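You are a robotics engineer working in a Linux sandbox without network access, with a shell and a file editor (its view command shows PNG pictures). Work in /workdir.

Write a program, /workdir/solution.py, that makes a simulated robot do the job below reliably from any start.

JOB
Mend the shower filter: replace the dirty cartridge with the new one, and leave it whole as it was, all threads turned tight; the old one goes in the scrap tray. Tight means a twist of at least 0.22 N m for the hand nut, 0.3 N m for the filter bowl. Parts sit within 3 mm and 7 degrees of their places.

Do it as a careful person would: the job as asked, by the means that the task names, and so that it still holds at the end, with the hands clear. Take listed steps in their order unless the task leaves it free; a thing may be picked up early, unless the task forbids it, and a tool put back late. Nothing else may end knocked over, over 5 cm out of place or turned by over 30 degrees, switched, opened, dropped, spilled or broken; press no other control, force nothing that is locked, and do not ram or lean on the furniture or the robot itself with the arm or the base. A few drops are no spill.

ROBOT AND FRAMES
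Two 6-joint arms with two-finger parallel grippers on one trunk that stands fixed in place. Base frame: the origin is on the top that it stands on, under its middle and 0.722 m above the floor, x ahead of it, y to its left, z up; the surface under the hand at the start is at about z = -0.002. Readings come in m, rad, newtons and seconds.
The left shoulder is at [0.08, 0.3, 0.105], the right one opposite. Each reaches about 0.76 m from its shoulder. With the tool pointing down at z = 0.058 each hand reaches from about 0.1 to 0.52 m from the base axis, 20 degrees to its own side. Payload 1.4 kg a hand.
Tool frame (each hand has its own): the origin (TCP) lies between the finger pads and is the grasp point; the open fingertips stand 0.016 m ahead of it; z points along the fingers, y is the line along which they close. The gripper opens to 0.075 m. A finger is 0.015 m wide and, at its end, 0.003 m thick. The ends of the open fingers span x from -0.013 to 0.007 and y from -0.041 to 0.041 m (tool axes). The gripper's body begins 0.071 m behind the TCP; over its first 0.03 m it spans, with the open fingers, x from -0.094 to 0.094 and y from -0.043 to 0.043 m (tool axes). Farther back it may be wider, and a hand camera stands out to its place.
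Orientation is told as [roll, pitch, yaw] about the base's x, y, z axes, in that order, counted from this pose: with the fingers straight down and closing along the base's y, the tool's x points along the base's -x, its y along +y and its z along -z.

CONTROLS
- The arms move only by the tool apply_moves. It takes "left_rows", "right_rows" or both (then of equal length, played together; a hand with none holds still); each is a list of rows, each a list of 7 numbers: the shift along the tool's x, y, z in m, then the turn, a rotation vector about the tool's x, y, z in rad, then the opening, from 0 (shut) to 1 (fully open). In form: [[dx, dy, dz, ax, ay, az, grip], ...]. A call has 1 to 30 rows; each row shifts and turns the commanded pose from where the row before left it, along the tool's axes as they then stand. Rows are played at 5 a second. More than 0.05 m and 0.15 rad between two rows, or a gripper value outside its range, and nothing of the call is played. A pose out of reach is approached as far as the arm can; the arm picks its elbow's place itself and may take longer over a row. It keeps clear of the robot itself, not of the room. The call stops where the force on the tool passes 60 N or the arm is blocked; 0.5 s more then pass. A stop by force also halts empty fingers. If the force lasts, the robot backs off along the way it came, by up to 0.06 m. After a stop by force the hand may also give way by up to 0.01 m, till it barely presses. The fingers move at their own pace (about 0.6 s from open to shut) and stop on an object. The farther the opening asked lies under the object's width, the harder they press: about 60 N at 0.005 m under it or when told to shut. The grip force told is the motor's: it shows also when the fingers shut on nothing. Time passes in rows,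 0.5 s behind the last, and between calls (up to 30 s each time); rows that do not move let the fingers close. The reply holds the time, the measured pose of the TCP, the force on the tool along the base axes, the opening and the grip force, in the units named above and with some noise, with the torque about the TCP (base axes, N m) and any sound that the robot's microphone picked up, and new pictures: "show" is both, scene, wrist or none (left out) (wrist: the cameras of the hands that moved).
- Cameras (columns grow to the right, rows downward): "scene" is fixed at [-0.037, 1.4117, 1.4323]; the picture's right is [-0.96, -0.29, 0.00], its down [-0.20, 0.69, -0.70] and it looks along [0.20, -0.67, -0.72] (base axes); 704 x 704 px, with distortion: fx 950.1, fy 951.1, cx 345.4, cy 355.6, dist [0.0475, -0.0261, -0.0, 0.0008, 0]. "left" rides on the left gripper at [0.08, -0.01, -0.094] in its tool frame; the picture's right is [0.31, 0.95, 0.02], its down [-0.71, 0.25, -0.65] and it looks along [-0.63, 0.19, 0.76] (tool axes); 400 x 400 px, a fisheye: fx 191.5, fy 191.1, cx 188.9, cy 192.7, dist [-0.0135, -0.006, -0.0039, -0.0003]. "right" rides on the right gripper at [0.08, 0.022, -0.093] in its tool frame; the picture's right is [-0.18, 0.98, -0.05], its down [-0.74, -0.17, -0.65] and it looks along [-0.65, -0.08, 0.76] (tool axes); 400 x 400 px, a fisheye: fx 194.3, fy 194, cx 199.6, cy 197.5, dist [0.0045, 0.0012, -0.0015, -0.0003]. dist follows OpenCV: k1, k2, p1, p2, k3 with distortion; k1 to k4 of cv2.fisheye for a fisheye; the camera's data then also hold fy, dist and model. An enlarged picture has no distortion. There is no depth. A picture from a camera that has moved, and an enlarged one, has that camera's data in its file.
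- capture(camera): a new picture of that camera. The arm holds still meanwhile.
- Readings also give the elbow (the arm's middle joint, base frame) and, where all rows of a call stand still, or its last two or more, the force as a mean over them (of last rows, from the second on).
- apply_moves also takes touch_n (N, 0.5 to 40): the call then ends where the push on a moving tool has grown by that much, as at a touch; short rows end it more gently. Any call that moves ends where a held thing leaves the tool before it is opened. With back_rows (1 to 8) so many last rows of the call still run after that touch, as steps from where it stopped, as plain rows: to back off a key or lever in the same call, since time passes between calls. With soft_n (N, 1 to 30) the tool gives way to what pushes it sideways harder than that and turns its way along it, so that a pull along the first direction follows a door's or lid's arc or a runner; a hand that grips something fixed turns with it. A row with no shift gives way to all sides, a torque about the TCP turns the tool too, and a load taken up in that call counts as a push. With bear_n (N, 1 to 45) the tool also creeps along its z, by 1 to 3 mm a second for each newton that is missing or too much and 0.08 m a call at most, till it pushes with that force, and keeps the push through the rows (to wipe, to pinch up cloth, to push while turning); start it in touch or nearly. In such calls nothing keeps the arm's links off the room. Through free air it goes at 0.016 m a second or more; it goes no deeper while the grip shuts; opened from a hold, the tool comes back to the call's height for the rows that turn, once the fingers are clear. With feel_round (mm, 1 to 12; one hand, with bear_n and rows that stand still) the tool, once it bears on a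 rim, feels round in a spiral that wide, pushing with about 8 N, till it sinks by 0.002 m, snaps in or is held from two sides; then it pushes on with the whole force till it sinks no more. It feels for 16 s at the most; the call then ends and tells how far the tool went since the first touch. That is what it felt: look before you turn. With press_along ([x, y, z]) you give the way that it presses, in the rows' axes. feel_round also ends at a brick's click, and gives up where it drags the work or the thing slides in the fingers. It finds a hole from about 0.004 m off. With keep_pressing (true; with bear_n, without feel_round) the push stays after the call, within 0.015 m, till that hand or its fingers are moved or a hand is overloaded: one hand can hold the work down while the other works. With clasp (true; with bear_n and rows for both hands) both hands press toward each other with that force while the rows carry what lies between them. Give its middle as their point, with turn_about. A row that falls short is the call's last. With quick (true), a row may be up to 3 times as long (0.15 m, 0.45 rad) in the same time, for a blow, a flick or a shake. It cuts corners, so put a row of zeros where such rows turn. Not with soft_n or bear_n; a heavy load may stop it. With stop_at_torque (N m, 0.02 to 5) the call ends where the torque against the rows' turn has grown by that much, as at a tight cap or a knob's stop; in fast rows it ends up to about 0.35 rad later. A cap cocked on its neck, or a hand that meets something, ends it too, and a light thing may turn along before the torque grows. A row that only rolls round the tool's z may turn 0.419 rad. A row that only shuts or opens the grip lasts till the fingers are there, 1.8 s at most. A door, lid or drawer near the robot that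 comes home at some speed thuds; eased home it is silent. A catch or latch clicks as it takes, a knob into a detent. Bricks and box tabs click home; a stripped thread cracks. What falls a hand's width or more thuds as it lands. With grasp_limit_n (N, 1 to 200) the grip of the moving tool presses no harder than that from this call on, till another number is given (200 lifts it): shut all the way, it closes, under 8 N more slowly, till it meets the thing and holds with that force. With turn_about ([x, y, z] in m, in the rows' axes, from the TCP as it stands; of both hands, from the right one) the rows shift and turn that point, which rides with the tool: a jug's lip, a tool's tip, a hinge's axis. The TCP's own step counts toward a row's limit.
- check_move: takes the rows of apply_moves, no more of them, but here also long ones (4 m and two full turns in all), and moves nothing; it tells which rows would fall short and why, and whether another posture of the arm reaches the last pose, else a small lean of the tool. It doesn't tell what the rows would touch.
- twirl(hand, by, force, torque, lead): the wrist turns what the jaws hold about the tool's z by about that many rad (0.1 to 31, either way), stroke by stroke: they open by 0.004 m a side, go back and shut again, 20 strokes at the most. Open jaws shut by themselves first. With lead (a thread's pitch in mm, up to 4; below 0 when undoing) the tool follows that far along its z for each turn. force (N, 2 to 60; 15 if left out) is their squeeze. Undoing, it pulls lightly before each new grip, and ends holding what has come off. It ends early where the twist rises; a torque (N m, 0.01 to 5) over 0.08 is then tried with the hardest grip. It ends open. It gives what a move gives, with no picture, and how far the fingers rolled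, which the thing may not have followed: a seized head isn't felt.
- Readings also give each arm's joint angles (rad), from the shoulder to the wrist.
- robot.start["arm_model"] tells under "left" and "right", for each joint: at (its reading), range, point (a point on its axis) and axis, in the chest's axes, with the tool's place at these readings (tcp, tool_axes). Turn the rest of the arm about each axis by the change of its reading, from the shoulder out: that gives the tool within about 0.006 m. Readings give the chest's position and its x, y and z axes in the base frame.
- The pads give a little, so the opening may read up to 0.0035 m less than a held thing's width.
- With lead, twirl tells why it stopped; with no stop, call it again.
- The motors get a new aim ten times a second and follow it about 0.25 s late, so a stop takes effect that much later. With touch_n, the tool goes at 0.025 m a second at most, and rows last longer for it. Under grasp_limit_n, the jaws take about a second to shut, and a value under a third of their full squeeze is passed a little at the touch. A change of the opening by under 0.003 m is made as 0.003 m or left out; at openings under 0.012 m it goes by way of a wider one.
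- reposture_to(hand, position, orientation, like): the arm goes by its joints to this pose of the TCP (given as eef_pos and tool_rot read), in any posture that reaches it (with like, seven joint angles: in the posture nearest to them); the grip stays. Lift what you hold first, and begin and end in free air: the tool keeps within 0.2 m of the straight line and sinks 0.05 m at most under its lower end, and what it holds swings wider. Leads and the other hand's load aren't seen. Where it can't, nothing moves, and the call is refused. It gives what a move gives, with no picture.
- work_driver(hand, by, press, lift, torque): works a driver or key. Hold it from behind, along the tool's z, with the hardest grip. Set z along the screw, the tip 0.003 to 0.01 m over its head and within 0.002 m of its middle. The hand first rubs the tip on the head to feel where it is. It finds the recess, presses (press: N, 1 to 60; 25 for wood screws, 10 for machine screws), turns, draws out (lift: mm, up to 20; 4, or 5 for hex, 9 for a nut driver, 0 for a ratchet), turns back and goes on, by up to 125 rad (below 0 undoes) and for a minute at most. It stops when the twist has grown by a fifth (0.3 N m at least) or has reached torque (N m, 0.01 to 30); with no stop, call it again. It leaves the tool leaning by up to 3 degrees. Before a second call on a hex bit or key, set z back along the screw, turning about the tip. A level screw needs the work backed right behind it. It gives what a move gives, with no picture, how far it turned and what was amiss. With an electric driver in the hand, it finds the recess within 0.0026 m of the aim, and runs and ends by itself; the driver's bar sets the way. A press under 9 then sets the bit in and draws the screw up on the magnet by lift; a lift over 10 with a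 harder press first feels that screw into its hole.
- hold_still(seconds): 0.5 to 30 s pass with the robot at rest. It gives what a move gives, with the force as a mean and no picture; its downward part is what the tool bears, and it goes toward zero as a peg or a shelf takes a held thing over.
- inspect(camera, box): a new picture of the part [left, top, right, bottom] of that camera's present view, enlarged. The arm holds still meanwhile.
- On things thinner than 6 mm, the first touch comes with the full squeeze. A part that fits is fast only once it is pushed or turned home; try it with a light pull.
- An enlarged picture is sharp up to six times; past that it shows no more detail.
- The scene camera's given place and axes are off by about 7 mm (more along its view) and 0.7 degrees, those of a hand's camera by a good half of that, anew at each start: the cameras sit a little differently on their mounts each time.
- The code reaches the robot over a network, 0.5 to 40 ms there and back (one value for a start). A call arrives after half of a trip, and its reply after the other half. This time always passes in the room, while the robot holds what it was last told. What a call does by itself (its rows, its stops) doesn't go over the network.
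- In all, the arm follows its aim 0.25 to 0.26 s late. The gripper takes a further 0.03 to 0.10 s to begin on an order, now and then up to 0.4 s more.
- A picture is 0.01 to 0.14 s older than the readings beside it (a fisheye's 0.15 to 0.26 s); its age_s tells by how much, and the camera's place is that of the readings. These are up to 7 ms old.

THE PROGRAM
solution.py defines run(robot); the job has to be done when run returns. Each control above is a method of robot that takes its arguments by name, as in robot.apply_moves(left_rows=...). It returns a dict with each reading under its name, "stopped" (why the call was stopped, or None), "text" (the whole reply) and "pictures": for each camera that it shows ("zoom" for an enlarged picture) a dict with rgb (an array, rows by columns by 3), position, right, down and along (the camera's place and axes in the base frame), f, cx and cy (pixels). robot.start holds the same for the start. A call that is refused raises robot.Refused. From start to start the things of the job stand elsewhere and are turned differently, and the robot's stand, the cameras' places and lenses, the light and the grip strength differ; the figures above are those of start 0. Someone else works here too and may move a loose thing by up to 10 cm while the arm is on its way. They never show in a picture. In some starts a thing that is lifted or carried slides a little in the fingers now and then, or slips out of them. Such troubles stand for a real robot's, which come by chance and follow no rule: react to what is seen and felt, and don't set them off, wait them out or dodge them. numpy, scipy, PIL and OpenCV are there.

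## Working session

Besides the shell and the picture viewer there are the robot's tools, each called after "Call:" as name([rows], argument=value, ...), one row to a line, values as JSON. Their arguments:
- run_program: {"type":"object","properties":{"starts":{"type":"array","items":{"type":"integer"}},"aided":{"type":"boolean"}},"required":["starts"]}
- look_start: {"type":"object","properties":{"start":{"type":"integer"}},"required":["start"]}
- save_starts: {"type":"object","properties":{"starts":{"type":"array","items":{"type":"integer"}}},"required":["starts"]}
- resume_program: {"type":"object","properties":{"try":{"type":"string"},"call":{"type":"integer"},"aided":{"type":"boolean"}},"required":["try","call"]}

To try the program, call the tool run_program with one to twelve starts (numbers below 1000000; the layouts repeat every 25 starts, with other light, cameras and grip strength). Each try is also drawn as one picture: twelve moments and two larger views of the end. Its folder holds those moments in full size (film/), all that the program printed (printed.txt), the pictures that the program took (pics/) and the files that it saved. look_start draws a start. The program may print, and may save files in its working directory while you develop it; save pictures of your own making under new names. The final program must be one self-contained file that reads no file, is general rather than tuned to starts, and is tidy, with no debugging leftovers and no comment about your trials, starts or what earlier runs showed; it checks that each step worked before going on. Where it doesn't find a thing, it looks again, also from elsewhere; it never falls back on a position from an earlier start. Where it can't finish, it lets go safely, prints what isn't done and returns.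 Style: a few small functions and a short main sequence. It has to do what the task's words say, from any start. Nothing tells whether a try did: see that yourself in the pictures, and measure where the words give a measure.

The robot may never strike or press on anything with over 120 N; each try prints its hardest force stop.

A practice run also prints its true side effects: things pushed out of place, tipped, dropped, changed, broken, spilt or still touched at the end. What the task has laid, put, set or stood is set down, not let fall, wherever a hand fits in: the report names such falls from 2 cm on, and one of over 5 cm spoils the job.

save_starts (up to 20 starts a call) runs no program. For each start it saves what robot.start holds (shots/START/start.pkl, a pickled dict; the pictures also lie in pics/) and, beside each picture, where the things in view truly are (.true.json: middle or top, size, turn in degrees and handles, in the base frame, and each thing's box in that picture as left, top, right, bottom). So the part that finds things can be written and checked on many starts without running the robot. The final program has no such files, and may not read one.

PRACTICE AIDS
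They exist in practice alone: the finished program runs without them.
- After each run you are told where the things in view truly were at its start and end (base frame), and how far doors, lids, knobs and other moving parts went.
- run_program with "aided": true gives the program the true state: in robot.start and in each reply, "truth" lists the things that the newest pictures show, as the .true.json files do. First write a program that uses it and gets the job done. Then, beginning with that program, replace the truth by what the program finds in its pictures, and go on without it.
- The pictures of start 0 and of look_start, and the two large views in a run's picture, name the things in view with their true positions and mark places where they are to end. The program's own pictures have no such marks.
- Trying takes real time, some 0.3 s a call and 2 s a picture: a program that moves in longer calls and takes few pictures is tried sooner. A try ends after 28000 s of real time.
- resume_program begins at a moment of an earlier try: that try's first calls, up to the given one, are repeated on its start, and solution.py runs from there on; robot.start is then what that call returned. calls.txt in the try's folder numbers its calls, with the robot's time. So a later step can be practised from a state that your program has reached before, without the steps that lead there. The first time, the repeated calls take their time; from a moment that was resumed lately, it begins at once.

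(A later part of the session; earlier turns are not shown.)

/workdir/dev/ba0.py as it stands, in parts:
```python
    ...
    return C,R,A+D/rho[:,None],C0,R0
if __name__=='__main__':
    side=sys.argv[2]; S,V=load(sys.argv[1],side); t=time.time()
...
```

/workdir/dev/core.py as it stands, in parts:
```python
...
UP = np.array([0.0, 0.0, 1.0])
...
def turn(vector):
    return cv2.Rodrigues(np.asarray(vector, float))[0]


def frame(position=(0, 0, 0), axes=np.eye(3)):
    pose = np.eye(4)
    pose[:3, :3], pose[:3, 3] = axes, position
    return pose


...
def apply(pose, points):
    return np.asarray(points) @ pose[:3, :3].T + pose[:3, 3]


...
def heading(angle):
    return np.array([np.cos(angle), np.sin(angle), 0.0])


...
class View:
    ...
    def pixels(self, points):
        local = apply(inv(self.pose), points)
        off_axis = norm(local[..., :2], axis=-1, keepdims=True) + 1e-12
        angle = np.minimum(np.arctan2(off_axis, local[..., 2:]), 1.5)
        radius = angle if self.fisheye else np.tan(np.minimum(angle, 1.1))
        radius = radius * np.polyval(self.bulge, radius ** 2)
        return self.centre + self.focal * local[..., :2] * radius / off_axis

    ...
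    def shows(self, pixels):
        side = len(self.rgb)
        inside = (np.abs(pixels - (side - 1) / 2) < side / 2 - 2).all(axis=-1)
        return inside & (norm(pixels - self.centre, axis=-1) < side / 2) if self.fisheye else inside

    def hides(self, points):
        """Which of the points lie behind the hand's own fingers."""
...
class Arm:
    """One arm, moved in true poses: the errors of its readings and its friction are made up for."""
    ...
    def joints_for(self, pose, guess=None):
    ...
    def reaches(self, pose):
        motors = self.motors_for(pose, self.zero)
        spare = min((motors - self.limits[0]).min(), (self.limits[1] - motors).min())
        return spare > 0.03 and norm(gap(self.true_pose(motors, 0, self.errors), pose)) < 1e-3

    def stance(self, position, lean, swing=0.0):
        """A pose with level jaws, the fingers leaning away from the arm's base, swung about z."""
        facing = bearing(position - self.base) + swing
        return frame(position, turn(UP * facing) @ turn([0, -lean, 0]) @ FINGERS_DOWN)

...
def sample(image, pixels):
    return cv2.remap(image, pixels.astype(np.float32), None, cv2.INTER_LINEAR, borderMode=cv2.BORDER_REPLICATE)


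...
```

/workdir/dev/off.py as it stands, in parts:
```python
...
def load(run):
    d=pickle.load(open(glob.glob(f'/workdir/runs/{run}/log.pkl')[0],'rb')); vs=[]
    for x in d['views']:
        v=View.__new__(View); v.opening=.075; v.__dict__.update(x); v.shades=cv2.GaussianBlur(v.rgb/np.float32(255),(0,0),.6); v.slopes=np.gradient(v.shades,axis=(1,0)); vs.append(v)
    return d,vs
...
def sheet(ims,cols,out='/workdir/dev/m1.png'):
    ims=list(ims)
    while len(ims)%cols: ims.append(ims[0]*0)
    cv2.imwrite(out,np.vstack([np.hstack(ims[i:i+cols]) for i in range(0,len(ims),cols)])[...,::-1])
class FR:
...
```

Call:
run_program(starts=[112,113,114,115,116,117,118,119,120,122,123,126], aided=true)

```text
start 112: the program ran to its end; ended at 70 s after 57 calls; force stops 0; side effects: none; picture: runs/016_start112/film.png
truly, at the start (base frame, m): new cartridge middle [0.304, -0.242, 0.024], turned 19.0 degrees; spacer disc middle [0.338, 0.207, 0.081], turned -97.0 degrees; carbon block middle [0.338, 0.207, 0.101], turned -97.0 degrees; filter bowl middle [0.338, 0.207, 0.099], turned -97.0 degrees; dirty cartridge middle [0.338, 0.207, 0.057], turned -97.0 degrees; scrap tray top [0.386, 0.019, 0.009], turned 83.0 degrees; filter head middle [0.338, 0.207, 0.065], turned -97.0 degrees; folded yellow t-shirt middle [0.563, -0.258, 0.029], turned 84.0 degrees; folded red t-shirt middle [0.553, -0.25, 0.008], turned 82.0 degrees; linen tray middle [0.557, -0.255, -0.001], turned 83.0 degrees; service board middle [0.328, 0.128, 0.002], turned -97.0 degrees; blue dish middle [0.517, -0.436, 0.002], turned 91.0 degrees; filter leaflet middle [0.619, 0.464, 0.126], turned -97.0 degrees; cedar block middle [0.639, 0.194, 0.011], turned -59.0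 degrees; scrap tray middle [0.386, 0.019, 0.017], turned 83.0 degrees; teal t-shirt middle [0.567, 0.003, 0.025], its own corners (two of the hem, then the upper outer ends) [[0.645, 0.003, -0.005], [0.584, -0.007, -0.006], [0.555, 0.096, -0.006], [0.623, -0.074, -0.006]], the middle of its top edge [0.493, 0.048, -0.001], 20% lying open
truly, at the end (base frame, m): new cartridge middle [0.304, -0.242, 0.024], turned 19.0 degrees; spacer disc middle [0.338, 0.207, 0.081], turned -97.0 degrees; carbon block middle [0.338, 0.207, 0.101], turned -97.0 degrees; filter bowl middle [0.338, 0.207, 0.099], turned -97.0 degrees; dirty cartridge middle [0.338, 0.207, 0.057], turned -97.0 degrees; scrap tray top [0.386, 0.019, 0.009], turned 83.0 degrees; filter head middle [0.338, 0.207, 0.065], turned -97.0 degrees; blue dish middle [0.517, -0.436, 0.002], turned 91.0 degrees; service board middle [0.328, 0.128, 0.002], turned -97.0 degrees; folded yellow t-shirt middle [0.563, -0.258, 0.029], turned 84.0 degrees; folded red t-shirt middle [0.553, -0.25, 0.008], turned 82.0 degrees; filter leaflet middle [0.619, 0.464, 0.126], turned -97.0 degrees; linen tray middle [0.557, -0.255, -0.001], turned 83.0 degrees

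start 113: the program ran to its end; ended at 73 s after 57 calls; force stops 0; side effects: none; picture: runs/016_start113/film.png
truly, at the start (base frame, m): new cartridge middle [0.299, -0.003, 0.025], turned -15.0 degrees; spacer disc middle [0.363, 0.274, 0.081], turned -100.0 degrees; carbon block middle [0.363, 0.274, 0.1], turned -100.0 degrees; hand nut middle [0.363, 0.274, 0.124], turned -43.0 degrees; filter bowl middle [0.363, 0.274, 0.099], turned -10.0 degrees; dirty cartridge middle [0.363, 0.274, 0.058], turned -100.0 degrees; scrap tray top [0.391, 0.125, 0.011], turned -83.0 degrees; blue dish middle [0.492, -0.365, 0.004], turned 80.0 degrees; folded red t-shirt middle [0.549, -0.19, 0.016], turned 79.0 degrees; folded yellow t-shirt middle [0.571, -0.194, 0.04], turned 83.0 degrees; linen tray middle [0.554, -0.198, 0.001], turned 80.0 degrees; filter head middle [0.363, 0.274, 0.066], turned -100.0 degrees; teal t-shirt middle [0.58, 0.059, 0.027], its own corners (two of the hem, then the upper outer ends) [[0.658, 0.054, -0.004], [0.596, 0.048, -0.004], [0.574, 0.152, -0.004], [0.631, -0.022, -0.004]], the middle of its top edge [0.509, 0.108, 0.001], 20% lying open; service board middle [0.349, 0.198, 0.004], turned -100.0 degrees; scrap tray middle [0.391, 0.125, 0.017], turned -83.0 degrees
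truly, at the end (base frame, m): new cartridge middle [0.299, -0.003, 0.025], turned -15.0 degrees; spacer disc middle [0.363, 0.274, 0.081], turned -100.0 degrees; carbon block middle [0.363, 0.274, 0.1], turned -100.0 degrees; filter bowl middle [0.363, 0.274, 0.099], turned -10.0 degrees; dirty cartridge middle [0.363, 0.274, 0.058], turned -100.0 degrees; scrap tray top [0.391, 0.125, 0.011], turned -83.0 degrees; filter head middle [0.363, 0.274, 0.066], turned -100.0 degrees; service board middle [0.349, 0.198, 0.004], turned -100.0 degrees; blue dish middle [0.492, -0.365, 0.004], turned 80.0 degrees; scrap tray middle [0.391, 0.125, 0.017], turned -83.0 degrees; folded yellow t-shirt middle [0.571, -0.194, 0.04], turned 83.0 degrees; folded red t-shirt middle [0.549, -0.19, 0.016], turned 79.0 degrees; linen tray middle [0.554, -0.198, 0.001], turned 80.0 degrees

start 114: the program ran to its end; ended at 70 s after 57 calls; force stops 0; side effects: none; picture: runs/016_start114/film.png
truly, at the start (base frame, m): new cartridge middle [0.225, -0.205, 0.022], turned -110.0 degrees; spacer disc middle [0.305, 0.265, 0.083], turned -98.0 degrees; carbon block middle [0.305, 0.267, 0.102], turned -98.0 degrees; hand nut middle [0.304, 0.269, 0.124], turned 15.0 degrees; filter bowl middle [0.304, 0.267, 0.1], turned -36.0 degrees; dirty cartridge middle [0.304, 0.264, 0.061], turned -99.0 degrees; scrap tray top [0.295, 0.051, 0.013], turned -113.0 degrees; filter head middle [0.304, 0.264, 0.068], turned -94.0 degrees; blue dish middle [0.5, -0.366, 0.006], turned 87.0 degrees; service board middle [0.3, 0.187, 0.006], turned -94.0 degrees; cedar block middle [0.553, 0.239, 0.008], turned 46.0 degrees; folded yellow t-shirt middle [0.56, -0.191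, 0.033], turned 87.0 degrees; folded red t-shirt middle [0.55, -0.183, 0.012], turned 84.0 degrees; linen tray middle [0.553, -0.187, 0.003], turned 85.0 degrees; scrap tray middle [0.295, 0.051, 0.02], turned -113.0 degrees; teal t-shirt middle [0.553, 0.07, 0.029], its own corners (two of the hem, then the upper outer ends) [[0.631, 0.074, -0.001], [0.57, 0.061, -0.001], [0.537, 0.163, -0.002], [0.612, -0.005, -0.002]], the middle of its top edge [0.477, 0.112, 0.003], 20% lying open
truly, at the end (base frame, m): new cartridge middle [0.225, -0.205, 0.022], turned -110.0 degrees; spacer disc middle [0.305, 0.265, 0.083], turned -98.0 degrees; carbon block middle [0.305, 0.267, 0.102], turned -98.0 degrees; hand nut middle [0.304, 0.269, 0.124], turned 15.0 degrees; filter bowl middle [0.304, 0.267, 0.1], turned -36.0 degrees; dirty cartridge middle [0.304, 0.264, 0.061], turned -99.0 degrees; scrap tray top [0.295, 0.051, 0.013], turned -113.0 degrees; filter head middle [0.304, 0.264, 0.068], turned -94.0 degrees; service board middle [0.3, 0.187, 0.006], turned -94.0 degrees; blue dish middle [0.5, -0.366, 0.006], turned 87.0 degrees; filter leaflet middle [0.58, 0.53, 0.13], turned -95.0 degrees; scrap tray middle [0.295, 0.051, 0.02], turned -113.0 degrees; cedar block middle [0.553, 0.239, 0.008], turned 46.0 degrees; folded yellow t-shirt middle [0.56, -0.191, 0.033], turned 87.0 degrees; folded red t-shirt middle [0.55, -0.183, 0.012], turned 84.0 degrees; linen tray middle [0.553, -0.187, 0.003], turned 85.0 degrees

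start 115: the program ran to its end; ended at 70 s after 57 calls; force stops 0; side effects: none; picture: runs/016_start115/film.png
truly, at the start (base frame, m): 
truly, at the end (base frame, m): new cartridge middle [0.209, -0.325, 0.025], turned -102.0 degrees; spacer disc middle [0.303, 0.066, 0.079], turned -91.0 degrees; carbon block middle [0.303, 0.066, 0.098], turned -91.0 degrees; hand nut middle [0.303, 0.066, 0.118], turned -91.0 degrees; filter bowl middle [0.303, 0.066, 0.096], turned 70.0 degrees; dirty cartridge middle [0.303, 0.066, 0.057], turned -91.0 degrees; scrap tray top [0.331, -0.252, 0.012], turned 39.0 degrees; scrap tray middle [0.331, -0.252, 0.019], turned 39.0 degrees; filter leaflet middle [0.549, 0.354, 0.129], turned -91.0 degrees; filter head middle [0.303, 0.066, 0.064], turned -91.0 degrees; blue dish middle [0.521, -0.54, 0.005], turned 89.0 degrees; folded yellow t-shirt middle [0.578, -0.367, 0.032], turned 91.0 degrees; folded red t-shirt middle [0.567, -0.359, 0.011], turned 88.0 degrees; linen tray middle [0.571, -0.363, 0.002], turned 89.0 degrees

start 116: the program ran to its end; ended at 71 s after 57 calls; force stops 0; side effects: none; picture: runs/016_start116/film.png
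truly, at the start (base frame, m): new cartridge middle [0.205, -0.382, 0.024], turned -18.0 degrees; spacer disc middle [0.317, 0.031, 0.077], turned -101.0 degrees; carbon block middle [0.317, 0.031, 0.096], turned -101.0 degrees; filter bowl middle [0.317, 0.031, 0.094], turned -6.0 degrees; dirty cartridge middle [0.317, 0.031, 0.055], turned -101.0 degrees; scrap tray top [0.259, -0.272, 0.01], turned -120.0 degrees; scrap tray middle [0.259, -0.272, 0.017], turned -120.0 degrees; teal t-shirt middle [0.534, -0.182, 0.027], its own corners (two of the hem, then the upper outer ends) [[0.612, -0.188, -0.003], [0.55, -0.193, -0.004], [0.528, -0.089, -0.004], [0.584, -0.263, -0.004]], the middle of its top edge [0.462, -0.132, 0.001], 20% lying open; folded yellow t-shirt middle [0.512, -0.443, 0.032], turned 80.0 degrees; folded red t-shirt middle [0.503, -0.434, 0.01], turned 78.0 degrees; linen tray middle [0.506, -0.439, 0.001], turned 79.0 degrees; filter leaflet middle [0.624, 0.271, 0.128], turned -97.0 degrees; filter head middle [0.317, 0.031, 0.063], turned -101.0 degrees; service board middle [0.304, -0.042, 0.004], turned -101.0 degrees; cedar block middle [0.531, 0.012, 0.006], turned 74.0 degrees; blue dish middle [0.464, -0.611, 0.003], turned 79.0 degrees
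truly, at the end (base frame, m): new cartridge middle [0.205, -0.382, 0.024], turned -18.0 degrees; spacer disc middle [0.317, 0.031, 0.077], turned -101.0 degrees; carbon block middle [0.317, 0.031, 0.096], turned -101.0 degrees; hand nut middle [0.317, 0.031, 0.116], turned -101.0 degrees; filter bowl middle [0.317, 0.031, 0.094], turned -6.0 degrees; dirty cartridge middle [0.317, 0.031, 0.055], turned -101.0 degrees; scrap tray top [0.259, -0.272, 0.01], turned -120.0 degrees; scrap tray middle [0.259, -0.272, 0.017], turned -120.0 degrees; folded yellow t-shirt middle [0.512, -0.443, 0.032], turned 80.0 degrees; folded red t-shirt middle [0.503, -0.434, 0.01], turned 78.0 degrees; linen tray middle [0.506, -0.439, 0.001], turned 79.0 degrees; blue dish middle [0.464, -0.611, 0.003], turned 79.0 degrees; teal t-shirt middle [0.534, -0.182, 0.027], its own corners (two of the hem, then the upper outer ends) [[0.612, -0.188, -0.003], [0.55, -0.193, -0.004], [0.528, -0.089, -0.004], [0.584, -0.263, -0.004]], the middle of its top edge [0.462, -0.132, 0.001], 20% lying open; filter leaflet middle [0.624, 0.271, 0.128], turned -97.0 degrees; service board middle [0.304, -0.042, 0.004], turned -101.0 degrees; filter head middle [0.317, 0.031, 0.063], turned -101.0 degrees

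start 117: the program ran to its end; ended at 71 s after 57 calls; force stops 0; side effects: none; picture: runs/016_start117/film.png
truly, at the start (base frame, m): new cartridge middle [0.321, -0.188, 0.028], turned 39.0 degrees; spacer disc middle [0.277, 0.145, 0.082], turned -76.0 degrees; carbon block middle [0.277, 0.145, 0.101], turned -76.0 degrees; filter bowl middle [0.277, 0.145, 0.099], turned -76.0 degrees; dirty cartridge middle [0.277, 0.145, 0.06], turned -76.0 degrees; scrap tray top [0.392, -0.105, 0.014], turned -72.0 degrees; cedar block middle [0.47, 0.195, 0.01], turned 96.0 degrees; filter head middle [0.277, 0.145, 0.067], turned -76.0 degrees; service board middle [0.296, 0.071, 0.007], turned -76.0 degrees; scrap tray middle [0.392, -0.105, 0.02], turned -72.0 degrees; filter leaflet middle [0.445, 0.486, 0.131], turned -73.0 degrees; teal t-shirt middle [0.564, 0.042, 0.031], its own corners (two of the hem, then the upper outer ends) [[0.637, 0.07, 0.0], [0.583, 0.039, 0.0], [0.519, 0.124, 0.0], [0.644, -0.01, 0.0]], the middle of its top edge [0.478, 0.057, 0.005], 20% lying open; folded yellow t-shirt middle [0.655, -0.204, 0.038], turned 105.0 degrees; folded red t-shirt middle [0.642, -0.199, 0.016], turned 103.0 degrees; linen tray middle [0.647, -0.202, 0.004], turned 104.0 degrees; blue dish middle [0.678, -0.387, 0.007], turned 94.0 degrees
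truly, at the end (base frame, m): new cartridge middle [0.321, -0.188, 0.028], turned 39.0 degrees; spacer disc middle [0.277, 0.145, 0.082], turned -76.0 degrees; carbon block middle [0.277, 0.145, 0.101], turned -76.0 degrees; filter bowl middle [0.277, 0.145, 0.099], turned -76.0 degrees; dirty cartridge middle [0.277, 0.145, 0.06], turned -76.0 degrees; scrap tray top [0.392, -0.105, 0.014], turned -72.0 degrees; filter leaflet middle [0.445, 0.486, 0.131], turned -73.0 degrees; filter head middle [0.277, 0.145, 0.067], turned -76.0 degrees; cedar block middle [0.47, 0.195, 0.01], turned 96.0 degrees; scrap tray middle [0.392, -0.105, 0.02], turned -72.0 degrees; service board middle [0.296, 0.071, 0.007], turned -76.0 degrees

start 118: the program ran to its end; ended at 70 s after 57 calls; force stops 0; side effects: none; picture: runs/016_start118/film.png
truly, at the start (base frame, m): 
truly, at the end (base frame, m): new cartridge middle [0.402, -0.527, 0.022], turned 30.0 degrees; spacer disc middle [0.338, -0.127, 0.076], turned -82.0 degrees; carbon block middle [0.338, -0.127, 0.096], turned -82.0 degrees; hand nut middle [0.338, -0.127, 0.118], turned -145.0 degrees; filter bowl middle [0.338, -0.127, 0.094], turned -82.0 degrees; dirty cartridge middle [0.338, -0.127, 0.054], turned -82.0 degrees; scrap tray top [0.392, -0.395, 0.008], turned 19.0 degrees; scrap tray middle [0.392, -0.395, 0.014], turned 19.0 degrees; service board middle [0.349, -0.202, 0.001], turned -82.0 degrees; filter head middle [0.338, -0.127, 0.062], turned -82.0 degrees; filter leaflet middle [0.543, 0.199, 0.125], turned -83.0 degrees

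start 119: the program ran to its end; ended at 70 s after 57 calls; force stops 0; side effects: none; picture: runs/016_start119/film.png
truly, at the start (base frame, m): new cartridge middle [0.238, -0.158, 0.03], turned 60.0 degrees; spacer disc middle [0.273, 0.208, 0.086], turned -91.0 degrees; carbon block middle [0.273, 0.208, 0.106], turned -91.0 degrees; hand nut middle [0.273, 0.208, 0.13], turned 3.0 degrees; filter bowl middle [0.273, 0.208, 0.105], turned 95.0 degrees; dirty cartridge middle [0.273, 0.208, 0.063], turned -91.0 degrees; scrap tray top [0.312, 0.061, 0.015], turned 103.0 degrees; filter head middle [0.273, 0.208, 0.071], turned -91.0 degrees; folded yellow t-shirt middle [0.547, -0.23, 0.035], turned 90.0 degrees; service board middle [0.272, 0.13, 0.008], turned -91.0 degrees; folded red t-shirt middle [0.536, -0.222, 0.014], turned 88.0 degrees; linen tray middle [0.54, -0.226, 0.005], turned 89.0 degrees; scrap tray middle [0.312, 0.061, 0.022], turned 103.0 degrees; cedar block middle [0.558, 0.212, 0.01], turned 86.0 degrees; blue dish middle [0.561, -0.412, 0.009], turned 90.0 degrees; teal t-shirt middle [0.523, 0.031, 0.031], its own corners (two of the hem, then the upper outer ends) [[0.601, 0.04, 0.001], [0.541, 0.024, 0.001], [0.501, 0.123, 0.0], [0.587, -0.039, 0.0]], the middle of its top edge [0.444, 0.068, 0.005], 20% lying open
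truly, at the end (base frame, m): new cartridge middle [0.238, -0.158, 0.03], turned 60.0 degrees; spacer disc middle [0.273, 0.208, 0.086], turned -91.0 degrees; carbon block middle [0.273, 0.208, 0.106], turned -91.0 degrees; hand nut middle [0.273, 0.208, 0.13], turned 3.0 degrees; filter bowl middle [0.273, 0.208, 0.105], turned 95.0 degrees; dirty cartridge middle [0.273, 0.208, 0.063], turned -91.0 degrees; scrap tray top [0.312, 0.061, 0.015], turned 103.0 degrees; filter head middle [0.273, 0.208, 0.071], turned -91.0 degrees; filter leaflet middle [0.514, 0.493, 0.132], turned -89.0 degrees; service board middle [0.272, 0.13, 0.008], turned -91.0 degrees; scrap tray middle [0.312, 0.061, 0.022], turned 103.0 degrees; blue dish middle [0.561, -0.412, 0.009], turned 90.0 degrees; folded yellow t-shirt middle [0.547, -0.23, 0.035], turned 90.0 degrees; folded red t-shirt middle [0.536, -0.222, 0.014], turned 88.0 degrees; linen tray middle [0.54, -0.226, 0.005], turned 89.0 degrees; cedar block middle [0.558, 0.212, 0.01], turned 86.0 degrees

start 120: the program ran to its end; ended at 71 s after 57 calls; force stops 0; side effects: none; picture: runs/016_start120/film.png
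truly, at the start (base frame, m): new cartridge middle [0.164, -0.152, 0.027], turned -75.0 degrees; spacer disc middle [0.27, 0.211, 0.084], turned -92.0 degrees; carbon block middle [0.269, 0.211, 0.105], turned -91.0 degrees; filter bowl middle [0.27, 0.211, 0.103], turned 57.0 degrees; dirty cartridge middle [0.27, 0.21, 0.061], turned -91.0 degrees; filter head middle [0.27, 0.211, 0.069], turned -91.0 degrees; cedar block middle [0.486, 0.189, 0.007], turned 43.0 degrees; folded yellow t-shirt middle [0.543, -0.227, 0.032], turned 90.0 degrees; folded red t-shirt middle [0.532, -0.219, 0.011], turned 88.0 degrees; blue dish middle [0.499, -0.407, 0.005], turned 81.0 degrees; linen tray middle [0.536, -0.224, 0.002], turned 89.0 degrees; filter leaflet middle [0.512, 0.498, 0.129], turned -90.0 degrees; service board middle [0.269, 0.132, 0.006], turned -91.0 degrees; scrap tray middle [0.272, 0.073, 0.02], turned 0.0 degrees; teal t-shirt middle [0.519, 0.034, 0.029], its own corners (two of the hem, then the upper outer ends) [[0.597, 0.042, -0.002], [0.537, 0.026, -0.002], [0.498, 0.125, -0.003], [0.583, -0.037, -0.002]], the middle of its top edge [0.441, 0.071, 0.003], 20% lying open
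truly, at the end (base frame, m): spacer disc middle [0.27, 0.211, 0.084], turned -92.0 degrees; carbon block middle [0.269, 0.211, 0.105], turned -91.0 degrees; filter bowl middle [0.27, 0.211, 0.103], turned 57.0 degrees; dirty cartridge middle [0.27, 0.21, 0.061], turned -91.0 degrees; scrap tray top [0.272, 0.073, 0.012], turned 0.0 degrees; filter head middle [0.27, 0.211, 0.069], turned -91.0 degrees; filter leaflet middle [0.512, 0.498, 0.129], turned -90.0 degrees; blue dish middle [0.499, -0.407, 0.005], turned 81.0 degrees; service board middle [0.269, 0.132, 0.006], turned -91.0 degrees; scrap tray middle [0.272, 0.073, 0.02], turned 0.0 degrees; folded yellow t-shirt middle [0.543, -0.227, 0.032], turned 90.0 degrees; cedar block middle [0.486, 0.189, 0.007], turned 43.0 degrees; folded red t-shirt middle [0.532, -0.219, 0.011], turned 88.0 degrees; linen tray middle [0.536, -0.224, 0.002], turned 89.0 degrees

start 122: the program ran to its end; ended at 70 s after 57 calls; force stops 0; side effects: none; picture: runs/016_start122/film.png
truly, at the start (base frame, m): 
truly, at the end (base frame, m):

start 123: the program ran to its end; ended at 71 s after 57 calls; force stops 0; side effects: none; picture: runs/016_start123/film.png
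truly, at the start (base frame, m): new cartridge middle [0.229, -0.227, 0.02], turned 30.0 degrees; spacer disc middle [0.306, 0.215, 0.074], turned -101.0 degrees; carbon block middle [0.306, 0.215, 0.093], turned -101.0 degrees; filter bowl middle [0.305, 0.216, 0.092], turned 135.0 degrees; dirty cartridge middle [0.305, 0.215, 0.052], turned -101.0 degrees; scrap tray top [0.338, 0.032, 0.006], turned -160.0 degrees; folded yellow t-shirt middle [0.505, -0.256, 0.027], turned 81.0 degrees; folded red t-shirt middle [0.496, -0.247, 0.006], turned 79.0 degrees; filter head middle [0.305, 0.216, 0.059], turned -100.0 degrees; linen tray middle [0.499, -0.252, -0.003], turned 80.0 degrees; blue dish middle [0.418, -0.42, 0.0], turned 77.0 degrees; service board middle [0.291, 0.142, 0.0], turned -100.0 degrees; cedar block middle [0.566, 0.187, 0.008], turned 83.0 degrees; filter leaflet middle [0.591, 0.456, 0.124], turned -101.0 degrees; scrap tray middle [0.338, 0.032, 0.014], turned -160.0 degrees; teal t-shirt middle [0.523, 0.005, 0.023], its own corners (two of the hem, then the upper outer ends) [[0.601, 0.001, -0.008], [0.539, -0.005, -0.008], [0.516, 0.099, -0.008], [0.574, -0.075, -0.008]], the middle of its top edge [0.451, 0.054, -0.003], 20% lying open
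truly, at the end (base frame, m): spacer disc middle [0.306, 0.215, 0.074], turned -101.0 degrees; carbon block middle [0.306, 0.215, 0.093], turned -101.0 degrees; filter bowl middle [0.305, 0.216, 0.092], turned 135.0 degrees; dirty cartridge middle [0.305, 0.215, 0.052], turned -101.0 degrees; scrap tray top [0.338, 0.032, 0.006], turned -160.0 degrees; filter head middle [0.305, 0.216, 0.059], turned -100.0 degrees; blue dish middle [0.418, -0.42, 0.0], turned 77.0 degrees; service board middle [0.291, 0.142, 0.0], turned -100.0 degrees; folded yellow t-shirt middle [0.505, -0.256, 0.027], turned 81.0 degrees; filter leaflet middle [0.591, 0.456, 0.124], turned -101.0 degrees; folded red t-shirt middle [0.496, -0.247, 0.006], turned 79.0 degrees; linen tray middle [0.499, -0.252, -0.003], turned 80.0 degrees; scrap tray middle [0.338, 0.032, 0.014], turned -160.0 degrees; cedar block middle [0.566, 0.187, 0.008], turned 83.0 degrees

start 126: the simulator could not run this start; take another
```

```bash
cd /workdir/dev; cat ../runs/016_*/out.txt | grep -v real | cut -c1-40 | paste - - ; cat > v2.py <<'E'
from off import *
RUNS=[os.path.basename(p) for p in sorted(glob.glob('/workdir/runs/01[56]_start*')) if os.path.exists(p+'/log.pkl')]
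def ortho(views,z,step=.003):
    X,Y=np.meshgrid(np.arange(.56,.08,-step),np.arange(.62,-.62,-step),indexing='ij'); P=np.dstack([X,Y,X*0+z]); cs=[]
    for v in views:
        px=v.pixels(P); c=sample(v.shades,px); ok=v.shows(px)&~v.hides(P.reshape(-1,3)).reshape(X.shape)&(norm(P-v.pose[:3,3],axis=-1)<.5); c[~ok]=np.nan; cs.append(c)
    n=np.isfinite(np.array(cs)[...,0]).sum(0); m=np.nan_to_num(np.nanmean(cs,0)); m[n<3]=0
    return (m*255).astype(np.uint8)
if __name__=='__main__':
    import warnings; warnings.simplefilter('ignore')
    ims=[]
    for r in RUNS[int(sys.argv[1]):int(sys.argv[2])]:
        d,vs=load(r)
        for h in (vs[13:],vs[:13]):
            im=ortho(h,.02); cv2.putText(im,r[-3:],(2,155),0,.5,(255,0,255)); ims.append(im)
    sheet(ims,4)
E
python3 v2.py 0 21
```

```text
right 0.27648462071939484 3910 [  0.   -	left 0.24166802143903415 3902 [  0.   14
right 0.26169042254492214 3889 [ 0.   7.	left 0.2525402689620043 4029 [  0.    0.
right 0.2596440635260589 3845 [  0.    7	left 0.25955419757456827 3538 [ 0.   1.5
right 0.29388335348887806 3731 [  0.    	left 0.2206029140433886 5703 [  0.   11.
right 0.27475501711470324 4291 [  0.   1	left 0.25409819890961427 5555 [  0.   21
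right 0.29093484736370673 3193 [  0.    	left 0.24236628248566647 3968 [  0.   16
right 0.273967718436038 3929 [  0.    7.	left 0.23601528943106576 3482 [ 0.   5. 
right 0.2769921726912736 3858 [  0.    2	left 0.2296938489800603 4677 [  0.    0.
right 0.283515520601948 3602 [  0.   13.	left 0.2594796988937362 3574 [  0.   11.
right 0.33059784043947965 3741 [  0.    	left 0.2761983128086747 2882 [ 0.  11.1 
right 0.29974251495326276 2956 [  0.   1	left 0.2570497000827805 3343 [ 0.   6.7 
```

View /workdir/dev/m1.png

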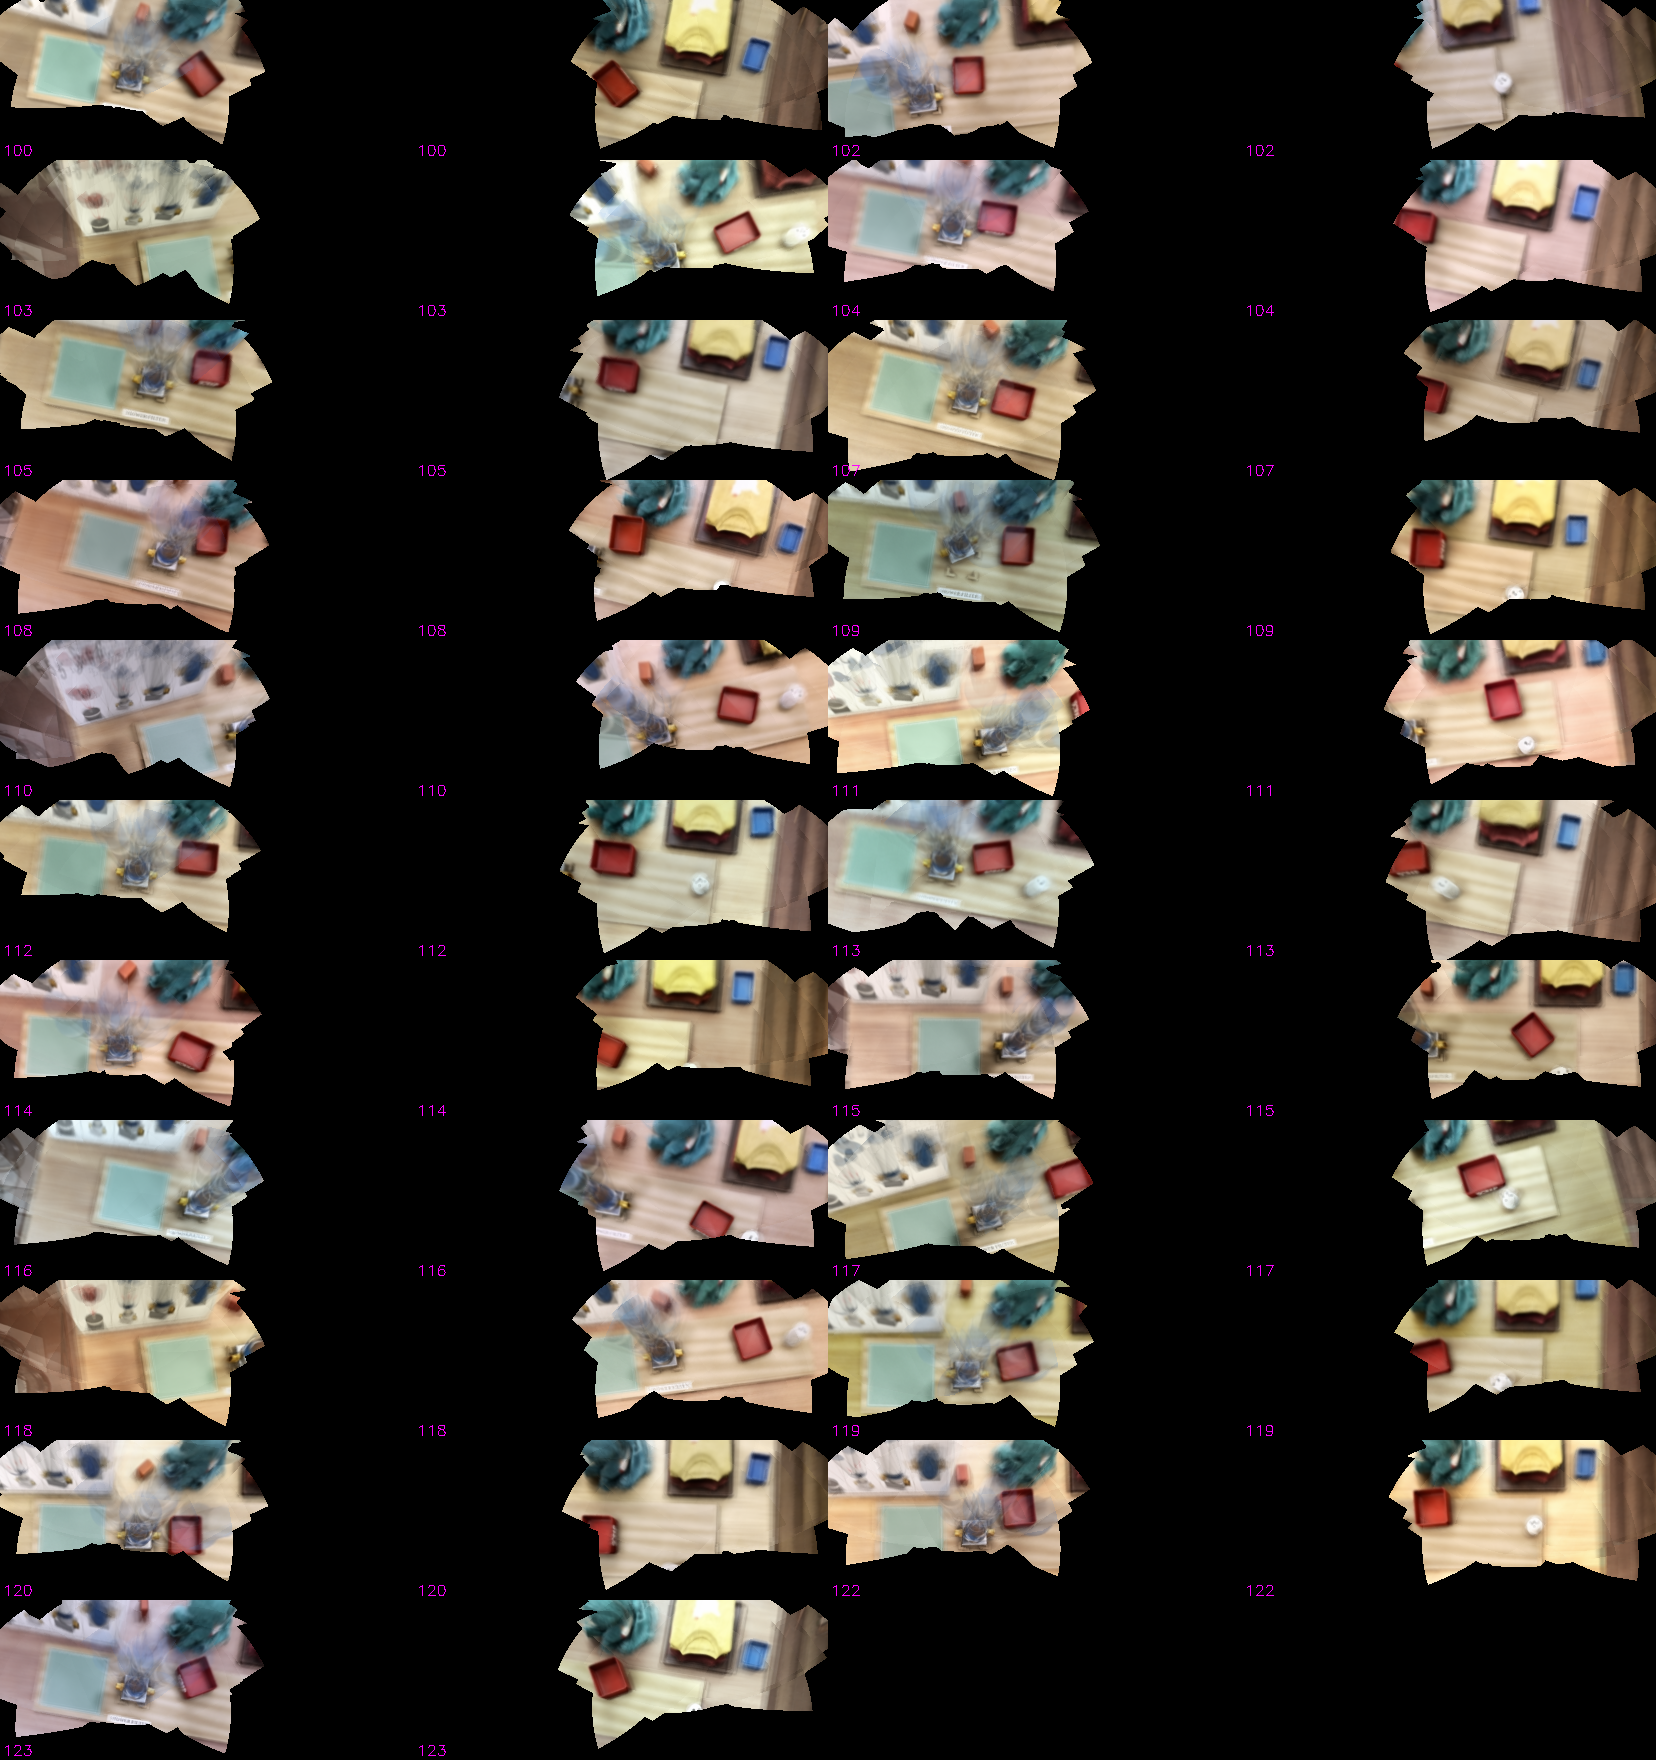

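```bash
cd /workdir/dev; cat > v3.py <<'E'
from off import *
d,vs=load('015_start100'); arm=Arm(FR(d['log'][0][2]),'right')
print(apply(inv(arm.zero_pose),arm.pivots), arm.limits)
inward=1; ims=[]
X,Y=np.meshgrid(np.arange(.56,.0,-.004),np.arange(.3,-.7,-.004),indexing='ij'); P=np.dstack([X,Y,X*0+.02]); tot=0
for toward,reach,h,lean,roll in [(-.9,.27,.23,.4,1.4),(-.5,.25,.23,.4,1.4),(-.1,.25,.23,.4,1.4),(.3,.27,.23,.4,1.4),(.7,.32,.23,.45,1.4),(1.0,.32,.23,.45,.7),(.7,.25,.23,.4,-1.4),(.1,.25,.23,.4,-1.4)]:
    pose=arm.stance(arm.base+heading(toward)*reach+UP*h,lean)@frame(axes=turn(-UP*roll))
    v=vs[0]; v.tool=pose; v.pose=pose@arm.mount
    ok=v.shows(v.pixels(P))&~v.hides(P.reshape(-1,3)).reshape(X.shape)&(norm(P-v.pose[:3,3],axis=-1)<.5); tot=tot+ok
    print(arm.reaches(pose),arm.joints_for(pose,arm.zero).round(2),v.pose[:3,3]); ims.append(np.dstack([ok*200]*3).astype(np.uint8))
ims.append(np.dstack([tot*30,(tot>=3)*100,tot*0]).astype(np.uint8))
for im in ims: im[::25]=(0,0,255); im[:,::25]=(0,0,255); cv2.circle(im,(150,125),10,(255,0,0))
sheet(ims,3)
E
python3 v3.py
```

```text
[[ 0.3377 -0.0052  0.0413]
 [ 0.3179 -0.0047  0.0003]
 [ 0.2083 -0.0022 -0.2399]
 [-0.0439  0.0005 -0.2404]
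 [-0.0834  0.0005 -0.1663]
 [-0.044   0.     -0.1311]] [[-2.5831 -1.5359  0.0349 -1.5359  0.0349 -2.0595]
 [ 3.0194  2.0595  3.0543  1.5359  3.1067  2.0595]]
True [-0.7  -0.25  1.68  1.32  1.65 -1.21] [ 0.1212 -0.5117  0.3085]
True [-0.28 -0.32  1.73  1.34  1.66 -1.19] [ 0.1813 -0.4616  0.3085]
True [ 0.12 -0.32  1.73  1.34  1.66 -1.19] [ 0.2346 -0.4016  0.3085]
True [ 0.5  -0.25  1.68  1.32  1.65 -1.21] [ 0.2794 -0.3197  0.3085]
True [ 0.87 -0.12  1.6   1.22  1.64 -1.25] [ 0.3051 -0.203   0.3051]
True [ 1.1  -0.03  1.47  1.26  1.61 -0.61] [ 0.2097 -0.1491  0.2848]
True [ 0.48 -0.32  1.73  1.34  1.49  1.2 ] [ 0.1651 -0.0953  0.3206]
True [-0.12 -0.32  1.73  1.34  1.49  1.2 ] [ 0.2624 -0.1904  0.3206]
```

View /workdir/dev/m1.png

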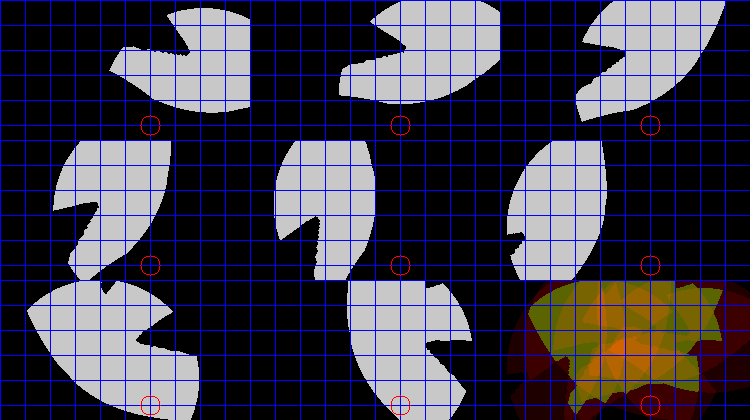

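```bash
cd /workdir/dev; cat > v4.py <<'E'
from off import *
ims=[]
for r in ('012*','013*'):
    d,vs=load(r)
    for i,v in enumerate(vs):
        im=cv2.resize(v.rgb,(220,220),interpolation=cv2.INTER_AREA); cv2.putText(im,f'{r[:3]}:{i}',(2,14),0,.5,(255,0,255)); ims.append(im)
print(len(ims)); sheet(ims,8)
E
python3 v4.py
```

```text
52
```

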